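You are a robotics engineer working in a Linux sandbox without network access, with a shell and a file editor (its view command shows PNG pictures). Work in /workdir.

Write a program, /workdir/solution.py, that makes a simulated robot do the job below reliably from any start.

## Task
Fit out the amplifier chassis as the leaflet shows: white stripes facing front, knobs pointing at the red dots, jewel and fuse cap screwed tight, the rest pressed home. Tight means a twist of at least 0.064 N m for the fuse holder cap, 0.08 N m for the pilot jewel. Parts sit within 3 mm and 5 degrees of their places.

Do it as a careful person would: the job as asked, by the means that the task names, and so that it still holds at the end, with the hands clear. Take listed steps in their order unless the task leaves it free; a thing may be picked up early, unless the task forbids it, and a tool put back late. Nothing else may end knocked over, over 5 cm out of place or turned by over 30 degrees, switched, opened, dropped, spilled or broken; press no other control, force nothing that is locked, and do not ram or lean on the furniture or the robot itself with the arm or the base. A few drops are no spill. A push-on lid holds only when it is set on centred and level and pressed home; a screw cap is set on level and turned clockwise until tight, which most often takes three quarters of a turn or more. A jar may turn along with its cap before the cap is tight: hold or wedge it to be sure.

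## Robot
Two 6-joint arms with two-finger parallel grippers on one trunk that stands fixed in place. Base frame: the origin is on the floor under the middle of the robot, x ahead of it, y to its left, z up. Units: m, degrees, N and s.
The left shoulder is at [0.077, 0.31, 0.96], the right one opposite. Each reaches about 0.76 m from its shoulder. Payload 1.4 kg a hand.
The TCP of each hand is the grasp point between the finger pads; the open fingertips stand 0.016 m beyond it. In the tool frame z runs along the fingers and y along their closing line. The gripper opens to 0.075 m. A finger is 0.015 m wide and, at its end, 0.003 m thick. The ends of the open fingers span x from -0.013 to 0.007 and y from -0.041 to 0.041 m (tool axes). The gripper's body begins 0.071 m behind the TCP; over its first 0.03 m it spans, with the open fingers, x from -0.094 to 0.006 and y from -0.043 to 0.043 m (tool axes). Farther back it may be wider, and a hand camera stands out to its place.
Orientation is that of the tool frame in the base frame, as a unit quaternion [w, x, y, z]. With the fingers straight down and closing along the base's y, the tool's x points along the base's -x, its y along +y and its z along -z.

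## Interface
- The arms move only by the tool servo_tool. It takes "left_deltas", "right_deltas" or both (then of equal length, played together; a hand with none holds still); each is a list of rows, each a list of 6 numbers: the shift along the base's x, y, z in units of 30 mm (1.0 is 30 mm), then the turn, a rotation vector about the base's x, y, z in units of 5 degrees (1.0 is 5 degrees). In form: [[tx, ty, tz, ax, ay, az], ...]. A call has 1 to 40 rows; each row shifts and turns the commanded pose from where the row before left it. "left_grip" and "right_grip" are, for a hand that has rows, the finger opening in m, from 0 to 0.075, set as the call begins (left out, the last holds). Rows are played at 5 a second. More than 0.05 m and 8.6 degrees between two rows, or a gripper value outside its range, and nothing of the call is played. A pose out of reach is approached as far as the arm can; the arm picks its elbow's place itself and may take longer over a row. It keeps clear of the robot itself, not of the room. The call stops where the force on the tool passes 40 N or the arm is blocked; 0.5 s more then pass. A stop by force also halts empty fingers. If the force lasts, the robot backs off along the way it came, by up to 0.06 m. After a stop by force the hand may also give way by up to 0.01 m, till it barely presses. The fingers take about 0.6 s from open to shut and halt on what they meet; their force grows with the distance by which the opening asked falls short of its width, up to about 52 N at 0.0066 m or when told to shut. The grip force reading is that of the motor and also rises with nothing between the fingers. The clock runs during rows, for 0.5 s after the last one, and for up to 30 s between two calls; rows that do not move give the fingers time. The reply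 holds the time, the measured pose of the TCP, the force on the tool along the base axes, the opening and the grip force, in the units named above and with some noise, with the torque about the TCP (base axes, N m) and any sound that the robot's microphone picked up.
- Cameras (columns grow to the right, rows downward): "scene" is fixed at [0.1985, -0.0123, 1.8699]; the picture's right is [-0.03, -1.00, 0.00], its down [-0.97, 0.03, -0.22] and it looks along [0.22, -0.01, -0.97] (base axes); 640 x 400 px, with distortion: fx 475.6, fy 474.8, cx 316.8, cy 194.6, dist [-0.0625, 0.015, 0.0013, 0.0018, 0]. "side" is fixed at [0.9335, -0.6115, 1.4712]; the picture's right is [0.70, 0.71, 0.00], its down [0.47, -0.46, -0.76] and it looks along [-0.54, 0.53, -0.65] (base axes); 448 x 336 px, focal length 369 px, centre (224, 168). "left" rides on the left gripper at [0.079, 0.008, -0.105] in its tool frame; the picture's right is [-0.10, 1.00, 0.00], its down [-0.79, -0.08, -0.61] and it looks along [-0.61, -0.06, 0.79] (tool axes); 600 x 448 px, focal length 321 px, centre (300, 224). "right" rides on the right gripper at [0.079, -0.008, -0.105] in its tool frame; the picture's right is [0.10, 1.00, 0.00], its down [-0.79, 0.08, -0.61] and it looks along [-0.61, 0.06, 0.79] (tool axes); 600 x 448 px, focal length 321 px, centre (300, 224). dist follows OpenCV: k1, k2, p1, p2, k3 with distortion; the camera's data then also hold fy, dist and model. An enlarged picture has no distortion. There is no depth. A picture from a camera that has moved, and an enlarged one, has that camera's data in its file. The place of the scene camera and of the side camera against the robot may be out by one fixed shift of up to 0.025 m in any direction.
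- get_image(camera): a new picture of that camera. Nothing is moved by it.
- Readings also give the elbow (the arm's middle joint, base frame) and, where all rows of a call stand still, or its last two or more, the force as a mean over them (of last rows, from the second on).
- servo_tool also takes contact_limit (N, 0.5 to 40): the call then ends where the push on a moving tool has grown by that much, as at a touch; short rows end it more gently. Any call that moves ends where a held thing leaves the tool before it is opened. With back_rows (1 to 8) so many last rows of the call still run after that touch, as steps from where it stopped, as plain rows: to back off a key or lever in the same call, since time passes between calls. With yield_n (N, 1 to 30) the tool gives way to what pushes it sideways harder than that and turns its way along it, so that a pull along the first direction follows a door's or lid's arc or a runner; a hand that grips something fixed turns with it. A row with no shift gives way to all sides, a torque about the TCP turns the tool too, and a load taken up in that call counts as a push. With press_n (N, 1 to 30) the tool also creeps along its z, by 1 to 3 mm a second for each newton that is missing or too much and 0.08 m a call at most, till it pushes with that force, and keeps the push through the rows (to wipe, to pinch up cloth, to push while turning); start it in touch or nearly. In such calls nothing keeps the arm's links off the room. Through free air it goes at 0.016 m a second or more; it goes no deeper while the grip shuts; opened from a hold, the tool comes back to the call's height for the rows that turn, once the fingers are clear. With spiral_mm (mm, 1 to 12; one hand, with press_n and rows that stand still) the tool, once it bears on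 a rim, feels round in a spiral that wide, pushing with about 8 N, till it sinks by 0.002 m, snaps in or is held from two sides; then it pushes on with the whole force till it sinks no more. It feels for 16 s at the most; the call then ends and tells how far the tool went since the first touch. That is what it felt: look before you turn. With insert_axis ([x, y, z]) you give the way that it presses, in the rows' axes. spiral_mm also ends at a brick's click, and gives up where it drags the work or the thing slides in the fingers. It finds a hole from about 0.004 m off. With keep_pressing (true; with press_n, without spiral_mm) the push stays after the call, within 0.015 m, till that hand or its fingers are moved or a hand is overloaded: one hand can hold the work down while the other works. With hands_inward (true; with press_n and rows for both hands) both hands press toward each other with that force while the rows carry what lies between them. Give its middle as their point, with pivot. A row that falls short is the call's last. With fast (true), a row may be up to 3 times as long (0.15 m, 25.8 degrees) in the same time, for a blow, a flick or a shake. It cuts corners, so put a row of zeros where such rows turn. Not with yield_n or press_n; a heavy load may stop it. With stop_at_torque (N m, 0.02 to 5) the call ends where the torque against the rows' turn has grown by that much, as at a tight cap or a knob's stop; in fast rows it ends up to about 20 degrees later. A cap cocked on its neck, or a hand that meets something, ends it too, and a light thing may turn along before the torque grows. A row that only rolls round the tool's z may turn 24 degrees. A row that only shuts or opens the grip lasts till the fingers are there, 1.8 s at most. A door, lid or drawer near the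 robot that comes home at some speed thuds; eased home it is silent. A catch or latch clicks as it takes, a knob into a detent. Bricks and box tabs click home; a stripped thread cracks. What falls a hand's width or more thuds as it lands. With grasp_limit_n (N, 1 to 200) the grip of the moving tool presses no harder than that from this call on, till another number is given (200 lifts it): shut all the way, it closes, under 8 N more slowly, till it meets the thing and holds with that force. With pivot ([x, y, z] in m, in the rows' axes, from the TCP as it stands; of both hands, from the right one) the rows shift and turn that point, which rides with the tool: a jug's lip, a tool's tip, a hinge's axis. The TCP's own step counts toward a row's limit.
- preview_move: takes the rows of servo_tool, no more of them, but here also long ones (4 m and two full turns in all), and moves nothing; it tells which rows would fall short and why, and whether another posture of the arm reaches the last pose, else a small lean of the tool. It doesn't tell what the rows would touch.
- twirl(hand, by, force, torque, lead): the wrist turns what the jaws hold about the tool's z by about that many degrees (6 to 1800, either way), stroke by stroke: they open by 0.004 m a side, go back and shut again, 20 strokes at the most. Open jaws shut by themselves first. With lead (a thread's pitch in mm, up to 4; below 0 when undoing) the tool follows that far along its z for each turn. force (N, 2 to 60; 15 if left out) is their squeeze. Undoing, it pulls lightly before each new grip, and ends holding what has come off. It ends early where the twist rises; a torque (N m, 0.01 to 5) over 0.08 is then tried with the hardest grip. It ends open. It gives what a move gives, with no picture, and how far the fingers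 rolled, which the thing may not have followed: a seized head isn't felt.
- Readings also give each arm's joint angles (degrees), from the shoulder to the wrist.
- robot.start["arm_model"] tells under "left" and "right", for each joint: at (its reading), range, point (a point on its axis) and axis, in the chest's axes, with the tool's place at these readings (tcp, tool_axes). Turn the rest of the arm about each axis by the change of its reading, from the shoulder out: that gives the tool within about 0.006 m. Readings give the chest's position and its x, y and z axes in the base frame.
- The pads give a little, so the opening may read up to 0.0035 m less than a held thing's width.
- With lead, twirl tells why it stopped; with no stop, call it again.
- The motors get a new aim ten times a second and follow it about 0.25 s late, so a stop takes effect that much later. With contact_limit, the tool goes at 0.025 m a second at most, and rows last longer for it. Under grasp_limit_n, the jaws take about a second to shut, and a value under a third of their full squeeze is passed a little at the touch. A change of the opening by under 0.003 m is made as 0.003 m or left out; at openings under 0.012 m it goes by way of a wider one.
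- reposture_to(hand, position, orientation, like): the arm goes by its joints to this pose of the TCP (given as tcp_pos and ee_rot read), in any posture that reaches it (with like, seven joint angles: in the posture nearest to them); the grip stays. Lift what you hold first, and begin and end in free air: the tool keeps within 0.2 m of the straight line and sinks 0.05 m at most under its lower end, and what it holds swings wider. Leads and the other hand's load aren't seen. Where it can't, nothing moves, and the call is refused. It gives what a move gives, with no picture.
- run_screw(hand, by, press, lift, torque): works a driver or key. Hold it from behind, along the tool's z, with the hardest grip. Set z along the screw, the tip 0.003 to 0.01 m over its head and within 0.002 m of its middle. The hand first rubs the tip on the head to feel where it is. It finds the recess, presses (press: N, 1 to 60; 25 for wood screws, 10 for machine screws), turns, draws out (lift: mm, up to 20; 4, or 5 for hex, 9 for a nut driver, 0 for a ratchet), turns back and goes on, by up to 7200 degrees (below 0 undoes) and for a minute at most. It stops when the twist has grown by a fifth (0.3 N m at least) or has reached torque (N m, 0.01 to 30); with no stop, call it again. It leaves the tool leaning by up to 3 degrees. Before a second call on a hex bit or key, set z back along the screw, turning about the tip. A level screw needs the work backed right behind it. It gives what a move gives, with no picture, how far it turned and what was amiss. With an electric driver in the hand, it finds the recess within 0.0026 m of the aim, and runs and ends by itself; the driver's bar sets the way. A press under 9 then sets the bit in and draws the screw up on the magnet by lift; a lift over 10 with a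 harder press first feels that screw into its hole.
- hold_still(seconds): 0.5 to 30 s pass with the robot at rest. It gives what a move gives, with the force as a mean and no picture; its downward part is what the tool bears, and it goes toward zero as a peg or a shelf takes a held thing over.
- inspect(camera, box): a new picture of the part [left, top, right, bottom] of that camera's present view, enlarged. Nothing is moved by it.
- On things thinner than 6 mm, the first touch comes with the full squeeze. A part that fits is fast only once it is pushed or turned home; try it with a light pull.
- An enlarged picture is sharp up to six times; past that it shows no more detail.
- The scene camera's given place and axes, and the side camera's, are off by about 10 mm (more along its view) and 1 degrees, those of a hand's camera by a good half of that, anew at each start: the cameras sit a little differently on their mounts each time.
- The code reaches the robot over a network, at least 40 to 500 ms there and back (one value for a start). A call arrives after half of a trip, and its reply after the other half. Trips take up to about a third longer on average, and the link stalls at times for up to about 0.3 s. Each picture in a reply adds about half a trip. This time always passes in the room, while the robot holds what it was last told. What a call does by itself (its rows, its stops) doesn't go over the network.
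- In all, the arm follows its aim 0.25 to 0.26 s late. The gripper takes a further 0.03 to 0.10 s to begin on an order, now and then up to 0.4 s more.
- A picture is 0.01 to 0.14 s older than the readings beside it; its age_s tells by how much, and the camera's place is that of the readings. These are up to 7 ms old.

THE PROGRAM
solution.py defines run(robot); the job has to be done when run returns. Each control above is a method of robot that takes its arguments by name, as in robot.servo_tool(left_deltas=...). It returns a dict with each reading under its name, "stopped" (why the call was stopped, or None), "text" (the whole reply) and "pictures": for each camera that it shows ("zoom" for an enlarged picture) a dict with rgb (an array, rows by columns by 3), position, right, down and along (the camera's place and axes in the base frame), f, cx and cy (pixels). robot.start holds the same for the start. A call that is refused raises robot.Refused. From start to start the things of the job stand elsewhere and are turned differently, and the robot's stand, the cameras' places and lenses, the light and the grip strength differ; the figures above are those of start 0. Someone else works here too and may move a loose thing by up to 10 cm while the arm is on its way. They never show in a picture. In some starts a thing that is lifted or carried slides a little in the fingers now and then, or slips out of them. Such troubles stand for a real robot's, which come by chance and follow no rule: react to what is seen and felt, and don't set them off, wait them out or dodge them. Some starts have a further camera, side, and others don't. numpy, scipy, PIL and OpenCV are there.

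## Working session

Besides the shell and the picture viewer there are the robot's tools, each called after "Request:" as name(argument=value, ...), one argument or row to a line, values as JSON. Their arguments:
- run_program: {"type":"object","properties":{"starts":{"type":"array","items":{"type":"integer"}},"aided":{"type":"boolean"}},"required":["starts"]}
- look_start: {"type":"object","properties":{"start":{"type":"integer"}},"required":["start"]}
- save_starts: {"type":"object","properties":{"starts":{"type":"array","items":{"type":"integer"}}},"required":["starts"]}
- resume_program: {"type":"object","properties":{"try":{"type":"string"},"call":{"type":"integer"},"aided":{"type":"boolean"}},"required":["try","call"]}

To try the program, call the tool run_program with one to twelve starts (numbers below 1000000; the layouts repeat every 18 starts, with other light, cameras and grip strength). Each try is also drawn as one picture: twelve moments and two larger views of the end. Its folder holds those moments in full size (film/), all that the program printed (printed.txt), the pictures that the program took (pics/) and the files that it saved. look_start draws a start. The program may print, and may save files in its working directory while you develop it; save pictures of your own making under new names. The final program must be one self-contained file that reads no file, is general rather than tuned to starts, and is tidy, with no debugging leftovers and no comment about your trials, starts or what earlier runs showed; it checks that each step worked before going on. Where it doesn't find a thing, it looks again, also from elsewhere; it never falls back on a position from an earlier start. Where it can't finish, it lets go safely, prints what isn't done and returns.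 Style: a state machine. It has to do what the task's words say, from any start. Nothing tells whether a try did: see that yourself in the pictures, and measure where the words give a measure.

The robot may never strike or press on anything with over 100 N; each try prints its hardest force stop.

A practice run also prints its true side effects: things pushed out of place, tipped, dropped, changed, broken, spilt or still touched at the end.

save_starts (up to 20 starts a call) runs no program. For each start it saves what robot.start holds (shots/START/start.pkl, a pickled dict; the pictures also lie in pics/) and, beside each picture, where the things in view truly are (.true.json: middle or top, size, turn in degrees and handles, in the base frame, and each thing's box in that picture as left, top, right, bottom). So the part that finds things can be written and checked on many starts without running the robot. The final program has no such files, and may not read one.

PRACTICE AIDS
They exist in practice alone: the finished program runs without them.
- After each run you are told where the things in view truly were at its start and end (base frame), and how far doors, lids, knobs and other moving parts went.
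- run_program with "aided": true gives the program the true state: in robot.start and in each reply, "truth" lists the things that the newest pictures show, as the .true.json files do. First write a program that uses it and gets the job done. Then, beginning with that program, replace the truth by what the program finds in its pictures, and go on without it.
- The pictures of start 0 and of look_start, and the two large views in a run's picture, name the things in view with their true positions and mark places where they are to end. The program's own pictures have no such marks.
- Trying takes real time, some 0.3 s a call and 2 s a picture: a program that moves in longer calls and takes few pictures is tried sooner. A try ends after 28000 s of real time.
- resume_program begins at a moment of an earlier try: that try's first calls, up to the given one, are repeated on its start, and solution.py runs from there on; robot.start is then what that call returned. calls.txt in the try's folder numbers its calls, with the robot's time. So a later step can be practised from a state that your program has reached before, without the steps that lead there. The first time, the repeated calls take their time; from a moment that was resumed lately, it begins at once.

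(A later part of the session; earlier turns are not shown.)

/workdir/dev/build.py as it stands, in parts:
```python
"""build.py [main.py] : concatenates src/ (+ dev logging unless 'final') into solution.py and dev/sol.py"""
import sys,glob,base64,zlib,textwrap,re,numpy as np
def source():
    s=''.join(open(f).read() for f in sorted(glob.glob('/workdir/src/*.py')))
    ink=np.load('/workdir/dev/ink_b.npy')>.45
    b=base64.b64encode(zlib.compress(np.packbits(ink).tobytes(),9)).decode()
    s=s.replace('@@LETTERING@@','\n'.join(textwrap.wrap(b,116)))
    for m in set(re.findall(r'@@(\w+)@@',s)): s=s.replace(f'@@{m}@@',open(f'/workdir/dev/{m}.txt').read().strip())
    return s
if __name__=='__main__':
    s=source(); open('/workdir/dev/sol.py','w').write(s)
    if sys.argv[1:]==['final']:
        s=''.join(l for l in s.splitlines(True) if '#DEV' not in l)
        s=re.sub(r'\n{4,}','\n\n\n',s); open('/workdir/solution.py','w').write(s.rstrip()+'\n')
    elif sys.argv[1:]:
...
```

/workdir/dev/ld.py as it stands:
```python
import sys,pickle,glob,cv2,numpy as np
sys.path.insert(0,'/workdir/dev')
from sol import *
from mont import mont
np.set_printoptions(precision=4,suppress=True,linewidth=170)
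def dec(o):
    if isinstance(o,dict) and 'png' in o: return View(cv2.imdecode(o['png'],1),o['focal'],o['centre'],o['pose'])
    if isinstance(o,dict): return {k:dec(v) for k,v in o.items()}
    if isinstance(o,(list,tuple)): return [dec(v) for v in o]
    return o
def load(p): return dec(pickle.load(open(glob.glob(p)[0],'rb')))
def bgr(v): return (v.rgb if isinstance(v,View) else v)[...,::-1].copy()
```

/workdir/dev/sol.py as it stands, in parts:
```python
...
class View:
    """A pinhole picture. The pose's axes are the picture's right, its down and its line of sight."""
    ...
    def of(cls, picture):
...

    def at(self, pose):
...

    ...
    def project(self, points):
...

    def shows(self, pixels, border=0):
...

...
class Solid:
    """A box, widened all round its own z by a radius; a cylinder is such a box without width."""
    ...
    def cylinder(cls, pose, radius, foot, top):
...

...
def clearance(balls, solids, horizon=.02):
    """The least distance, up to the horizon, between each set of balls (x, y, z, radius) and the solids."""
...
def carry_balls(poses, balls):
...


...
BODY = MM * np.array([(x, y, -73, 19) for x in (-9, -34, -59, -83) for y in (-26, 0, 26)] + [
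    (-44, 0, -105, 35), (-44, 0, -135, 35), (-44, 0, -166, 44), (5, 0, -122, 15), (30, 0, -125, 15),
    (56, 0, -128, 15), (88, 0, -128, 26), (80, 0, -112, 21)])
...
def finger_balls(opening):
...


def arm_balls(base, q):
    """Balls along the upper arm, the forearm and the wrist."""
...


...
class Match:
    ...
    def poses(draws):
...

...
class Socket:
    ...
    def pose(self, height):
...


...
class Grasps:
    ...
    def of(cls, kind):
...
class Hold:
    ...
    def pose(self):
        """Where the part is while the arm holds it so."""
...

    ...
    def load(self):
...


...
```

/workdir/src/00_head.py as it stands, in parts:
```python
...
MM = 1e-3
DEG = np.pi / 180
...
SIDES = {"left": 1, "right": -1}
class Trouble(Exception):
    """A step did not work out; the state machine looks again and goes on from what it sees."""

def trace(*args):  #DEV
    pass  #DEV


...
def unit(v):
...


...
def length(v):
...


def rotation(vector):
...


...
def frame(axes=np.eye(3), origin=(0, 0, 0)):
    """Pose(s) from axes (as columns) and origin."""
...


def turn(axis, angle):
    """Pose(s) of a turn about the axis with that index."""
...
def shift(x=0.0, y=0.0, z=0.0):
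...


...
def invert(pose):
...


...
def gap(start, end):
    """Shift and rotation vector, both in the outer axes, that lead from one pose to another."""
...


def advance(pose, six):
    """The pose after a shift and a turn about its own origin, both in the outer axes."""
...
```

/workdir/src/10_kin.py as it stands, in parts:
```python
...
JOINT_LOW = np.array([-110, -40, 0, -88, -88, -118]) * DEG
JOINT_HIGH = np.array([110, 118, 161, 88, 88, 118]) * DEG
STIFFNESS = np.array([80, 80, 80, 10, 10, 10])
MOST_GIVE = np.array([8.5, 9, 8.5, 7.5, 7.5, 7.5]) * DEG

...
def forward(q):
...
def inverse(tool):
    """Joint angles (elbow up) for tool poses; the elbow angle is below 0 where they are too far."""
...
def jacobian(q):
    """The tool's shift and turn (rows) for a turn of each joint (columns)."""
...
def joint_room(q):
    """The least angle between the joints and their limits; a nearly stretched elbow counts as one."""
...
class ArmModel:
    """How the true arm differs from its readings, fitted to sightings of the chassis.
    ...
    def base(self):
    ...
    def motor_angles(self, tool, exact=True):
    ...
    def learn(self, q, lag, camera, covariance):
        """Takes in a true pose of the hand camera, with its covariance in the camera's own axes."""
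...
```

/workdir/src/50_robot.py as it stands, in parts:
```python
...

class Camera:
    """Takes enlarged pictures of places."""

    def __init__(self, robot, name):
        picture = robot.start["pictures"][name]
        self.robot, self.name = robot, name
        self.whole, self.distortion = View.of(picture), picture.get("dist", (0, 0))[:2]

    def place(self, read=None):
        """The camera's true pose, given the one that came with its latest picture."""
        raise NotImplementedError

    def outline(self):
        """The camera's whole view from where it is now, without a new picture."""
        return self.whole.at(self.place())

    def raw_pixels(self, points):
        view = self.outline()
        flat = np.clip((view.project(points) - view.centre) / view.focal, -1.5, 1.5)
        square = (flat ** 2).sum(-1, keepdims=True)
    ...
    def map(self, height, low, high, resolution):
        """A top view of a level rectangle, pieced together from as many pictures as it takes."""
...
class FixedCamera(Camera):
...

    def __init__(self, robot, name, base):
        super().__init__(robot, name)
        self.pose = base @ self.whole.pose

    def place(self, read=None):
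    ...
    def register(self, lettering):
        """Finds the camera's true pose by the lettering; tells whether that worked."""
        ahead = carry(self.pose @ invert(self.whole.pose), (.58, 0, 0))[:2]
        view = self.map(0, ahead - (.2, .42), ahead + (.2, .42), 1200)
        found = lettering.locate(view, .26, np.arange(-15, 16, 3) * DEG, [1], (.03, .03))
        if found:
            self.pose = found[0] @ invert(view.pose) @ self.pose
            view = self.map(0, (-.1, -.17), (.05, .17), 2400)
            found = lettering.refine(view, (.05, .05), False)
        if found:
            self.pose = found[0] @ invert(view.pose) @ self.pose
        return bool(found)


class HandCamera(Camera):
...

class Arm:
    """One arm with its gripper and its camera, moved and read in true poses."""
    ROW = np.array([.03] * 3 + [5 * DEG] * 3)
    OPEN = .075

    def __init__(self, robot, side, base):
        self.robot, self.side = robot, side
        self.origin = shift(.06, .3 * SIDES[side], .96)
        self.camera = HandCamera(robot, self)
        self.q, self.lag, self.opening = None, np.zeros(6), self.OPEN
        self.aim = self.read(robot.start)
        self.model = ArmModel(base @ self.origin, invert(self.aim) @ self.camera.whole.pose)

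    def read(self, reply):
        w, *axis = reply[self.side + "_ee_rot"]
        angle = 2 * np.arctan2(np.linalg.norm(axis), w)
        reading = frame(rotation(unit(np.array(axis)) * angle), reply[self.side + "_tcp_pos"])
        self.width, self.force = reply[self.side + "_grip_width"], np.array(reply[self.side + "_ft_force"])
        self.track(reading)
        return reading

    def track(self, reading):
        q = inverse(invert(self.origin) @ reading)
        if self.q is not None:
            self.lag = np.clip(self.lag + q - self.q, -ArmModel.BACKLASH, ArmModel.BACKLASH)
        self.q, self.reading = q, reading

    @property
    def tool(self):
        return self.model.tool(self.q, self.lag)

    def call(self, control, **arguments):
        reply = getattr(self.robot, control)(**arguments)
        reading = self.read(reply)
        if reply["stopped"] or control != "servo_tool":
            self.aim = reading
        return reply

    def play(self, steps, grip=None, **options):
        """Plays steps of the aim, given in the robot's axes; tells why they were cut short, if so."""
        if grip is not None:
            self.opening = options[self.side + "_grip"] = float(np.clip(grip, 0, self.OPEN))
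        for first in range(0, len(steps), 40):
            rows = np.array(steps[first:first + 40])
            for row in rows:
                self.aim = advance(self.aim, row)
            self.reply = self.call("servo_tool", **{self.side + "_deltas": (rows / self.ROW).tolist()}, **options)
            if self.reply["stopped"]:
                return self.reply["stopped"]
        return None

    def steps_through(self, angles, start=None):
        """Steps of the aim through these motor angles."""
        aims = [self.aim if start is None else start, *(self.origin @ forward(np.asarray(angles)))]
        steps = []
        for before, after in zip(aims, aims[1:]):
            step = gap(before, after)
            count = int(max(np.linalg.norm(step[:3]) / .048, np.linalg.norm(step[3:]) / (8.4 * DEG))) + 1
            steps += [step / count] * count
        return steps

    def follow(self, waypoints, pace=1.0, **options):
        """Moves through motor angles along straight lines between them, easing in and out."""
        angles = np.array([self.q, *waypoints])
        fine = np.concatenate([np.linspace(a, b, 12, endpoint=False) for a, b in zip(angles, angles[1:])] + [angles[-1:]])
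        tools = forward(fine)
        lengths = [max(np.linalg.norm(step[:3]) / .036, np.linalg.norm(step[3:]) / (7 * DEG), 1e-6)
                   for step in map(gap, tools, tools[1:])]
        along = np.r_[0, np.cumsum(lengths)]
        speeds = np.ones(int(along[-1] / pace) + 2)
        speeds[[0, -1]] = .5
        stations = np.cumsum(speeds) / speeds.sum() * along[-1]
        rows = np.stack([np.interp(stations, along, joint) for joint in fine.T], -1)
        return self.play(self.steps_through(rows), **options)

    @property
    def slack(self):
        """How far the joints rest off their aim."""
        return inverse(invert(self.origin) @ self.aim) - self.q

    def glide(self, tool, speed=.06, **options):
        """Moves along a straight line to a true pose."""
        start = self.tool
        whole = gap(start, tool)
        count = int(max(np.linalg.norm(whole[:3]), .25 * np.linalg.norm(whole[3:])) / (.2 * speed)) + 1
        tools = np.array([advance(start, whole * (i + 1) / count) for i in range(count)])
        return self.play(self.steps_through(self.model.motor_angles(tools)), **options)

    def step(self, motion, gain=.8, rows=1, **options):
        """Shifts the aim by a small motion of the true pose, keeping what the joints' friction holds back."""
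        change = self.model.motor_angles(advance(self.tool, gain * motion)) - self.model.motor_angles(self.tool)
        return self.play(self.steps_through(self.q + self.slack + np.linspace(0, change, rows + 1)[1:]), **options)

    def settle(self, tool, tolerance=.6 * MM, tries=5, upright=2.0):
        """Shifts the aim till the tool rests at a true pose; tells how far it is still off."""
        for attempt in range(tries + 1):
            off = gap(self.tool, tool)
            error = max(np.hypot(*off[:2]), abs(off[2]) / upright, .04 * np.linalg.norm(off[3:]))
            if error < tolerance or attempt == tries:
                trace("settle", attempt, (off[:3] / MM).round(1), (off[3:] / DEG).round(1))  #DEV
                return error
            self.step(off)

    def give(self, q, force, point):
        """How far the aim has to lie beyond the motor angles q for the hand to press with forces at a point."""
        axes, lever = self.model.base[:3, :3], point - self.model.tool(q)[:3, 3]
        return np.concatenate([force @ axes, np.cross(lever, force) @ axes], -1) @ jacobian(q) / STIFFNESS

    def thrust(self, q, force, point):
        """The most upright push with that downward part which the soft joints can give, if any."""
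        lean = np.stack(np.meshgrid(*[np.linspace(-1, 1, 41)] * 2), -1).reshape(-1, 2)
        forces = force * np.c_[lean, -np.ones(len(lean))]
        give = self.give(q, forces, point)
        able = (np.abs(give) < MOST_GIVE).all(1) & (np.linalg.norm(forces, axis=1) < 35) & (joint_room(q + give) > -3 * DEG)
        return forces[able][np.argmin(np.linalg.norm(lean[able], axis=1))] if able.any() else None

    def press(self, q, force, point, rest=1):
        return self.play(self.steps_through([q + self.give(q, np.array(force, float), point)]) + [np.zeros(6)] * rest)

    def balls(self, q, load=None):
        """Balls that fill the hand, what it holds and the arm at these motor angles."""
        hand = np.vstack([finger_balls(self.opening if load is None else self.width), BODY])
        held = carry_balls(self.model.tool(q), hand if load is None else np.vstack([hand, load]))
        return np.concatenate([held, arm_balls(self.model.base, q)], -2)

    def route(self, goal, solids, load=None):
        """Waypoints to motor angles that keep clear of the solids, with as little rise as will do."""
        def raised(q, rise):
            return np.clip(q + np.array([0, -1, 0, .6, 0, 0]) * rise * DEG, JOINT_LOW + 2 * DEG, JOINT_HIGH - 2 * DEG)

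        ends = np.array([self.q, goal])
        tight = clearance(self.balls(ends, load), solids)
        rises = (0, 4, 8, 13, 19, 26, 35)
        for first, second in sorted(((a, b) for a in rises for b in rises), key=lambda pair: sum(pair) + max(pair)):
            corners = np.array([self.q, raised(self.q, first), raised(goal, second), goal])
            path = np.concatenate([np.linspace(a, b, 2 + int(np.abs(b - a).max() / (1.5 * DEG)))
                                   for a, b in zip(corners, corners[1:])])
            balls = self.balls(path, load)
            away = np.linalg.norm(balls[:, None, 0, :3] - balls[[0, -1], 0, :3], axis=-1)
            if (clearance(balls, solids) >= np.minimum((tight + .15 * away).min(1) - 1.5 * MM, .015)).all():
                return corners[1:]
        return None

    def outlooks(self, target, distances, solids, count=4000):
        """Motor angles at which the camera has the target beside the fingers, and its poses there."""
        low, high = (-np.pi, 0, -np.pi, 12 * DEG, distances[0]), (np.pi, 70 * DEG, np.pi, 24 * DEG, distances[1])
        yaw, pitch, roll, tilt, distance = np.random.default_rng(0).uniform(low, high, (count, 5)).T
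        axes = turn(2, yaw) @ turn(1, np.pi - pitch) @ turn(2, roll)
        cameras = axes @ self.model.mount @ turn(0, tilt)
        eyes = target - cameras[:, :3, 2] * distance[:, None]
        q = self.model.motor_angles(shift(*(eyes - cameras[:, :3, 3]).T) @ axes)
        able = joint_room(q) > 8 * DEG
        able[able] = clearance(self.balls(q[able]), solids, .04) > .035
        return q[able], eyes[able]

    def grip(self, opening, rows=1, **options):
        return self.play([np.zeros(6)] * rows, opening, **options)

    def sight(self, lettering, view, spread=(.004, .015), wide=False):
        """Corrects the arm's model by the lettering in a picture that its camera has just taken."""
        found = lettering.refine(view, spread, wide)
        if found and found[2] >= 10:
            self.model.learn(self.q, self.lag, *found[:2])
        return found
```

```bash
cd /workdir; python3 - <<'E'
p='src/50_robot.py'; s=open(p).read()
a=s.index("class Arm:")
s=s[:a]+'''class Arm:
    """One arm with its gripper and its camera, moved and read in true poses."""
    ROW = np.array([.03] * 3 + [5 * DEG] * 3)

    def __init__(self, robot, side):
        self.robot, self.side = robot, side
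        self.origin = shift(.06, .3 * SIDES[side], .96)
        self.rest = np.array([80 * SIDES[side], -5, 75, 60, 0, 0]) * DEG
        self.camera = HandCamera(robot, self)
        self.q, self.lag, self.snaps = None, np.zeros(6), 0
        self.read(robot.start)
        self.aim, self.opening = self.reading, self.width
        self.model = ArmModel(ROUGH_BASE @ self.origin, invert(self.aim) @ self.camera.whole.pose)

    def read(self, reply):
        w, *axis = reply[self.side + "_ee_rot"]
        angle = 2 * np.arctan2(np.linalg.norm(axis), w)
        self.reply, self.width = reply, reply[self.side + "_grip_width"]
        self.snaps += any("heard" in line and "snap" in line for line in reply["text"].splitlines())
        self.track(frame(rotation(unit(np.array(axis)) * angle), reply[self.side + "_tcp_pos"]))

    def track(self, reading):
        q = inverse(invert(self.origin) @ reading)
        if self.q is not None:
            self.lag = np.clip(self.lag + q - self.q, -ArmModel.BACKLASH, ArmModel.BACKLASH)
        self.q, self.reading = q, reading

    @property
    def tool(self):
        return self.model.tool(self.q, self.lag)

    @property
    def slack(self):
        """How far the joints rest off their aim."""
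        return inverse(invert(self.origin) @ self.aim) - self.q

    @property
    def parked(self):
        return np.abs(self.q - self.rest).max() < 5 * DEG

    def play(self, steps, grip=None, **options):
        """Plays steps of the aim, given in the robot's axes."""
        if grip is not None:
            self.opening = options[self.side + "_grip"] = float(np.clip(grip, 0, .075))
        for first in range(0, len(steps), 40):
            rows = np.array(steps[first:first + 40])
            self.read(self.robot.servo_tool(**{self.side + "_deltas": (rows / self.ROW).tolist()}, **options))
            for row in rows:
                self.aim = advance(self.aim, row)
            if self.reply["stopped"]:
                reason = self.reply["stopped"]
                self.regain()
                raise Stopped(reason)

    def regain(self):
        """Sets the aim to where the arm is; a stop leaves it at an unknown place nearby."""
        self.aim, reply = self.reading, self.reply
        try:
            self.read(self.robot.reposture_to(hand=self.side, position=reply[self.side + "_tcp_pos"],
                                              orientation=reply[self.side + "_ee_rot"], like=reply[self.side + "_joint angles"]))
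        except self.robot.Refused as refusal:  #DEV
            trace("refused", refusal)  #DEV
        except self.robot.Refused:
            pass

    def steps_through(self, angles, stretch=1):
        """Steps of the aim through these motor angles."""
        aims = [self.aim, *(self.origin @ forward(np.asarray(angles)))]
        steps = []
        for before, after in zip(aims, aims[1:]):
            step = gap(before, after)
            count = int(max(length(step[:3]) / .048, length(step[3:]) / (8.4 * DEG)) / stretch) + 1
            steps += [step / count] * count
        return steps

    def follow(self, waypoints, **options):
        """Moves through motor angles along straight lines between them, easing in and out."""
        angles = np.array([self.q, *waypoints])
        fine = np.concatenate([np.linspace(a, b, 12, endpoint=False) for a, b in zip(angles, angles[1:])] + [angles[-1:]])
        tools = forward(fine)
        lengths = [max(length(step[:3]) / .044, length(step[3:]) / (7.8 * DEG), 1e-6) for step in map(gap, tools, tools[1:])]
        along = np.r_[0, np.cumsum(lengths)]
        speeds = np.ones(int(along[-1]) + 2)
        speeds[[0, -1]] = .5
        stations = np.cumsum(speeds) / speeds.sum() * along[-1]
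        self.play(self.steps_through(np.stack([np.interp(stations, along, joint) for joint in fine.T], -1)), **options)

    def glide(self, tool, speed=.06, slack=0.0):
        """Moves along a straight line to a true pose."""
        start = self.tool
        whole = gap(start, tool)
        count = int(max(length(whole[:3]), .25 * length(whole[3:])) / (.2 * speed)) + 1
        tools = advance(start, np.linspace(0, whole, count + 1)[1:])
        self.play(self.steps_through(self.model.motor_angles(tools) + slack))

    def approach(self, tool, way, distances):
        """Closes in on a true pose along `way`; tells by how much the joints trail their aim in doing so."""
        slack = np.zeros(6)
        for index, distance in enumerate(distances):
            aim = self.model.motor_angles(shift(*-way * distance) @ tool) + slack
            self.play(self.steps_through([(self.q + self.slack + aim) / 2, aim]))
            slack += (self.slack - slack) * (.7 if index else 1)
        return slack

    def settle(self, tool, tolerance=MM, tries=2):
        """Shifts the aim till the tool rests at a true pose; tells how far it is still off."""
        for _ in range(tries):
            if length(gap(self.tool, tool)[:3] * (1, 1, .6)) > tolerance:
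                change = self.model.motor_angles(tool) - self.model.motor_angles(self.tool)
                self.play(self.steps_through([self.q + self.slack + .8 * change]))
        return length(gap(self.tool, tool)[:3])

    def give(self, q, force, point):
        """How far the aim has to lie beyond the motor angles q for the hand to press with forces at a point."""
        axes, lever = self.model.base[:3, :3], point - self.model.tool(q)[:3, 3]
        return np.concatenate([force @ axes, np.cross(lever, force) @ axes], -1) @ jacobian(q) / STIFFNESS

    def shove(self, q, force, point):
        """Presses down briefly, leaning the push only as far as the soft joints need to bear it."""
        lean = np.stack(np.meshgrid(*[np.linspace(-.5, .5, 21)] * 2), -1).reshape(-1, 2)
        give = self.give(q, force * np.c_[lean, -np.ones(len(lean))], point)
        strain = np.maximum((np.abs(give) / MOST_GIVE).max(1), 1) - np.minimum(joint_room(q + give), 0) / (10 * DEG)
        best = np.argmin(strain + 4 * (lean ** 2).sum(1))
        trace(f"  shove {force} lean {lean[best]} give {(give[best] / DEG).round(1)} room {joint_room(q + give[best]) / DEG:.0f}")  #DEV
        self.play(self.steps_through(q + np.outer((.2, .4, .4, 1, 1, .4, .03), give[best]), 3), fast=True)

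    def grip(self, opening, force=200):
        self.play([np.zeros(6)] * (1 if opening else 2), opening, grasp_limit_n=force)

    def balls(self, q, load=None, opening=None):
        """Balls that fill the fingers, the rest of the hand, what it holds and the arm at these motor angles."""
        hand = np.vstack([finger_balls(opening or self.width), BODY, np.zeros((0, 4)) if load is None else load])
        return np.concatenate([carry_balls(self.model.tool(q), hand), arm_balls(self.model.base, q)], -2)

    def solids(self):
        """The room that the other arm has to leave this one."""
        balls = [] if self.parked else self.balls(self.q)
        return [Solid.cylinder(shift(*centre), radius + .015, -radius - .015, radius + .015)
                for *centre, radius in balls if radius != 19 * MM and (radius > .01 or radius < 2 * MM)]

    def move(self, goal, solids, load=None, opening=None):
        """Goes to motor angles round the solids, with as little rise as will do."""
        def raised(q, rise):
            return np.clip(q + np.array([0, -1, 0, .6, 0, 0]) * rise * DEG, JOINT_LOW + 2 * DEG, JOINT_HIGH - 2 * DEG)

        if joint_room(goal) < -2 * DEG:
            raise Trouble("out of reach")
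        tight = clearance(self.balls(np.array([self.q, goal]), load, opening), solids)
        rises = (0, 4, 8, 13, 19, 26, 35)
        for first, second in sorted(((a, b) for a in rises for b in rises), key=lambda pair: sum(pair) + max(pair)):
            corners = np.array([self.q, raised(self.q, first), raised(goal, second), goal])
            path = np.concatenate([np.linspace(a, b, 2 + int(np.abs(b - a).max() / (1.5 * DEG)))
                                   for a, b in zip(corners, corners[1:])])
            balls = self.balls(path, load, opening)
            away = length(balls[:, None, 0, :3] - balls[[0, -1], 0, :3])
            if (clearance(balls, solids) >= np.minimum((tight + .15 * away).min(1) - 1.5 * MM, .018)).all():
                return self.follow(corners[1:], grip=opening)
        raise Trouble("no clear way for the arm")

    def outlooks(self, target, distances, solids, aside=(12 * DEG, 24 * DEG), count=8000):
        """Motor angles at which the camera has the target beside the fingers, and where the camera is then."""
        low, high = (-np.pi, 0, -np.pi, aside[0], distances[0]), (np.pi, 70 * DEG, np.pi, aside[1], distances[1])
        yaw, pitch, roll, tilt, distance = np.random.default_rng(0).uniform(low, high, (count, 5)).T
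        axes = turn(2, yaw) @ turn(1, np.pi - pitch) @ turn(2, roll)
        cameras = axes @ self.model.mount @ turn(0, tilt)
        eyes = target - cameras[:, :3, 2] * distance[:, None]
        q = self.model.motor_angles(shift(*(eyes - cameras[:, :3, 3]).T) @ axes)
        able = (joint_room(q) > 8 * DEG) & (np.abs(q[:, 4]) < 62 * DEG) & (np.abs(q[:, 5]) < 95 * DEG)
        able[able] = clearance(self.balls(q[able]), solids, .04) > .03
        return q[able], eyes[able]

    def sight(self, lettering, found, view):
        """Corrects the arm's model by a pose of its camera that the lettering has given."""
        if found and found[2] >= 10:
            self.model.learn(self.q, self.lag, *found[:2])
            self.camera.balance(view.at(found[0]))
'''
s=s.replace('''    def sight(self, lettering, found, view):''','''    def sight(self, view, found):''')
s=s.replace('''class Camera:
    """Takes enlarged pictures of places."""
''','''ROUGH_BASE = shift(-.585, 0, -.797)


class Camera:
    """Takes enlarged pictures of places."""
''')
s=s.replace('''        self.whole, self.distortion = View.of(picture), picture.get("dist", (0, 0))[:2]
''','''        self.whole, self.distortion = View.of(picture), picture.get("dist", (0, 0))[:2]
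        self.whites = []

    @property
    def white(self):
        """The colour of the top plate in this camera's pictures."""
        return np.median(self.whites, 0)

    def balance(self, view):
        pixels = view.project(np.stack(np.meshgrid(np.linspace(-.09, .02, 12), np.linspace(-.16, .16, 30), 0), -1))
        u, v = pixels[view.shows(pixels)].astype(int).T
        self.whites.append(np.percentile(view.rgb[v, u], 55, axis=0))
''')
s=s.replace('''    def __init__(self, robot, name, base):
        super().__init__(robot, name)
        self.pose = base @ self.whole.pose
''','''    def __init__(self, robot, name):
        super().__init__(robot, name)
        self.pose = ROUGH_BASE @ self.whole.pose
''')
s=s.replace('''        if found:
            self.pose = found[0] @ invert(view.pose) @ self.pose
        return bool(found)''','''        if found:
            self.pose = found[0] @ invert(view.pose) @ self.pose
            self.balance(view.at(found[0]))
        return bool(found)''')
open(p,'w').write(s)

p='src/00_head.py'; s=open(p).read()
s=s.replace('''def trace(*args):  #DEV
    pass  #DEV
''','''class Stopped(Trouble):
    """The robot cut a move short."""


def trace(*args):  #DEV
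    pass  #DEV


def record(*args, **more):  #DEV
    pass  #DEV
''')
open(p,'w').write(s)
p='src/10_kin.py'; s=open(p).read()
s=s.replace("MOST_GIVE = np.array([8.5, 9, 8.5, 7.5, 7.5, 7.5]) * DEG","MOST_GIVE = np.array([10, 11, 10, 11, 11, 11]) * DEG")
open(p,'w').write(s)
E
cat > dev/s0.py <<'E'
from data import *
for r in ('014','017','019','021'):
    try: S=load(f'/workdir/runs/{r}_start0/shots.pkl')
    except Exception as e: print(r,e); continue
    print(r,[(i,s['name']) for i,s in enumerate(S)])
S=load('/workdir/runs/019_start0/shots.pkl')+load('/workdir/runs/017_start0/shots.pkl')
ims=[cv2.resize(bgr(s['view'])[::-1,::-1],(300,224)) for s in S[:36]]
for i,im in enumerate(ims): cv2.putText(im,str(i),(2,14),0,.5,(0,255,0),1)
while len(ims)%6: ims.append(ims[0]*0)
cv2.imwrite('v/a.png',np.vstack([np.hstack(ims[i:i+6]) for i in range(0,len(ims),6)]))
E
python3 dev/build.py; cd dev; python3 s0.py | cut -c1-300
```

```text
1605 lines
014 [(0, 'held'), (1, 'hover'), (2, 'in'), (3, 'done'), (4, 'held'), (5, 'hover'), (6, 'in'), (7, 'done'), (8, 'held'), (9, 'hover'), (10, 'in'), (11, 'done'), (12, 'held'), (13, 'hover'), (14, 'in'), (15, 'done')]
017 [(0, 'pre home'), (1, 'held'), (2, 'cap hover'), (3, 'cap try'), (4, 'cap in'), (5, 'cap pressed'), (6, 'cap turned'), (7, 'cap pressed')]
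019 [(0, 'held'), (1, 'held'), (2, 'held'), (3, 'hover'), (4, 'in'), (5, 'pressed'), (6, 'left'), (7, 'held'), (8, 'hover'), (9, 'in'), (10, 'pressed'), (11, 'left'), (12, 'held'), (13, 'hover'), (14, 'in'), (15, 'pressed'), (16, 'left')]
021 [(0, 'fuse regrip'), (1, 'fuse pressed'), (2, 'held'), (3, 'hover'), (4, 'in'), (5, 'pressed'), (6, 'left'), (7, 'held'), (8, 'held'), (9, 'held'), (10, 'in'), (11, 'left'), (12, 'held'), (13, 'in'), (14, 'left')]
```

View /workdir/dev/v/a.png

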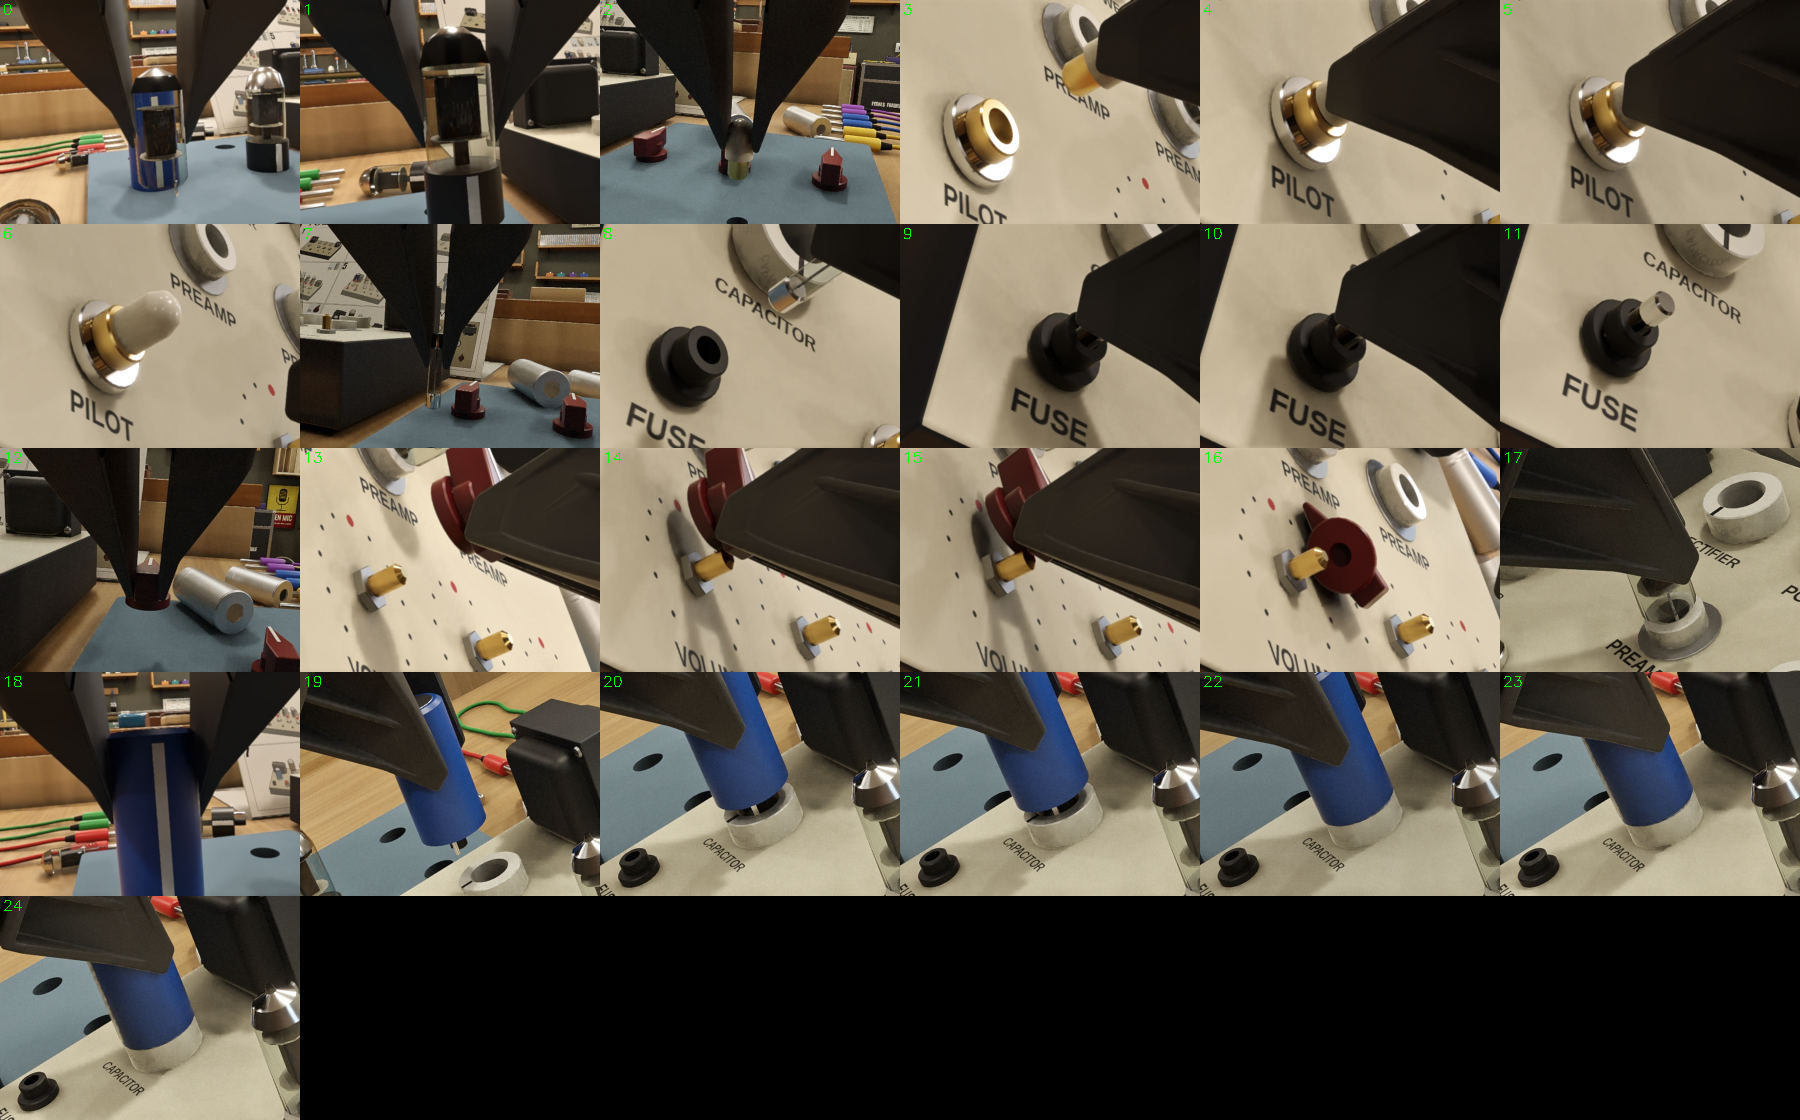

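```bash
cd /workdir && wc -l src/* && ls dev
```

```text
  118 src/00_head.py
  131 src/10_kin.py
  198 src/20_view.py
  105 src/30_room.py
  153 src/40_parts.py
  237 src/45_sight.py
  280 src/50_robot.py
  134 src/55_bench.py
  212 src/60_plan.py
 1568 total
004_start0.loc
004_start4.loc
base0.py
bench.pkl
build.py
cal0.py
cal1.py
cal2.py
data.py
f0.py
f1.py
f2.py
f3.py
f4.py
f5.py
f6.py
f7.py
fits0.pkl
fr0.py
fr1.py
fr2.py
g0.py
g1.py
geo0.py
geo1.py
ink_a.npy
ink_b.npy
jac.py
kin0.py
ld.py
loc0.py
log.py
m_cal.py
m_cal2.py
m_cal3.py
m_survey.py
mont.py
ortho0.py
ortho_a.npy
ortho_b.npy
p0.py
p1.py
plot.py
s0.py
sh.py
sol.py
st0.py
stats.pkl
t0.py
t1.py
t2.py
t3.py
tmpl0.py
tmpl1.py
tr.sh
v
warp.npy
x1.py
x10.py
x11.py
x12.py
x13.py
x14.py
x15.py
x2.py
x3.py
x4.py
x5.py
x6.py
x7.py
x8.py
x9.py
x_base.py
```

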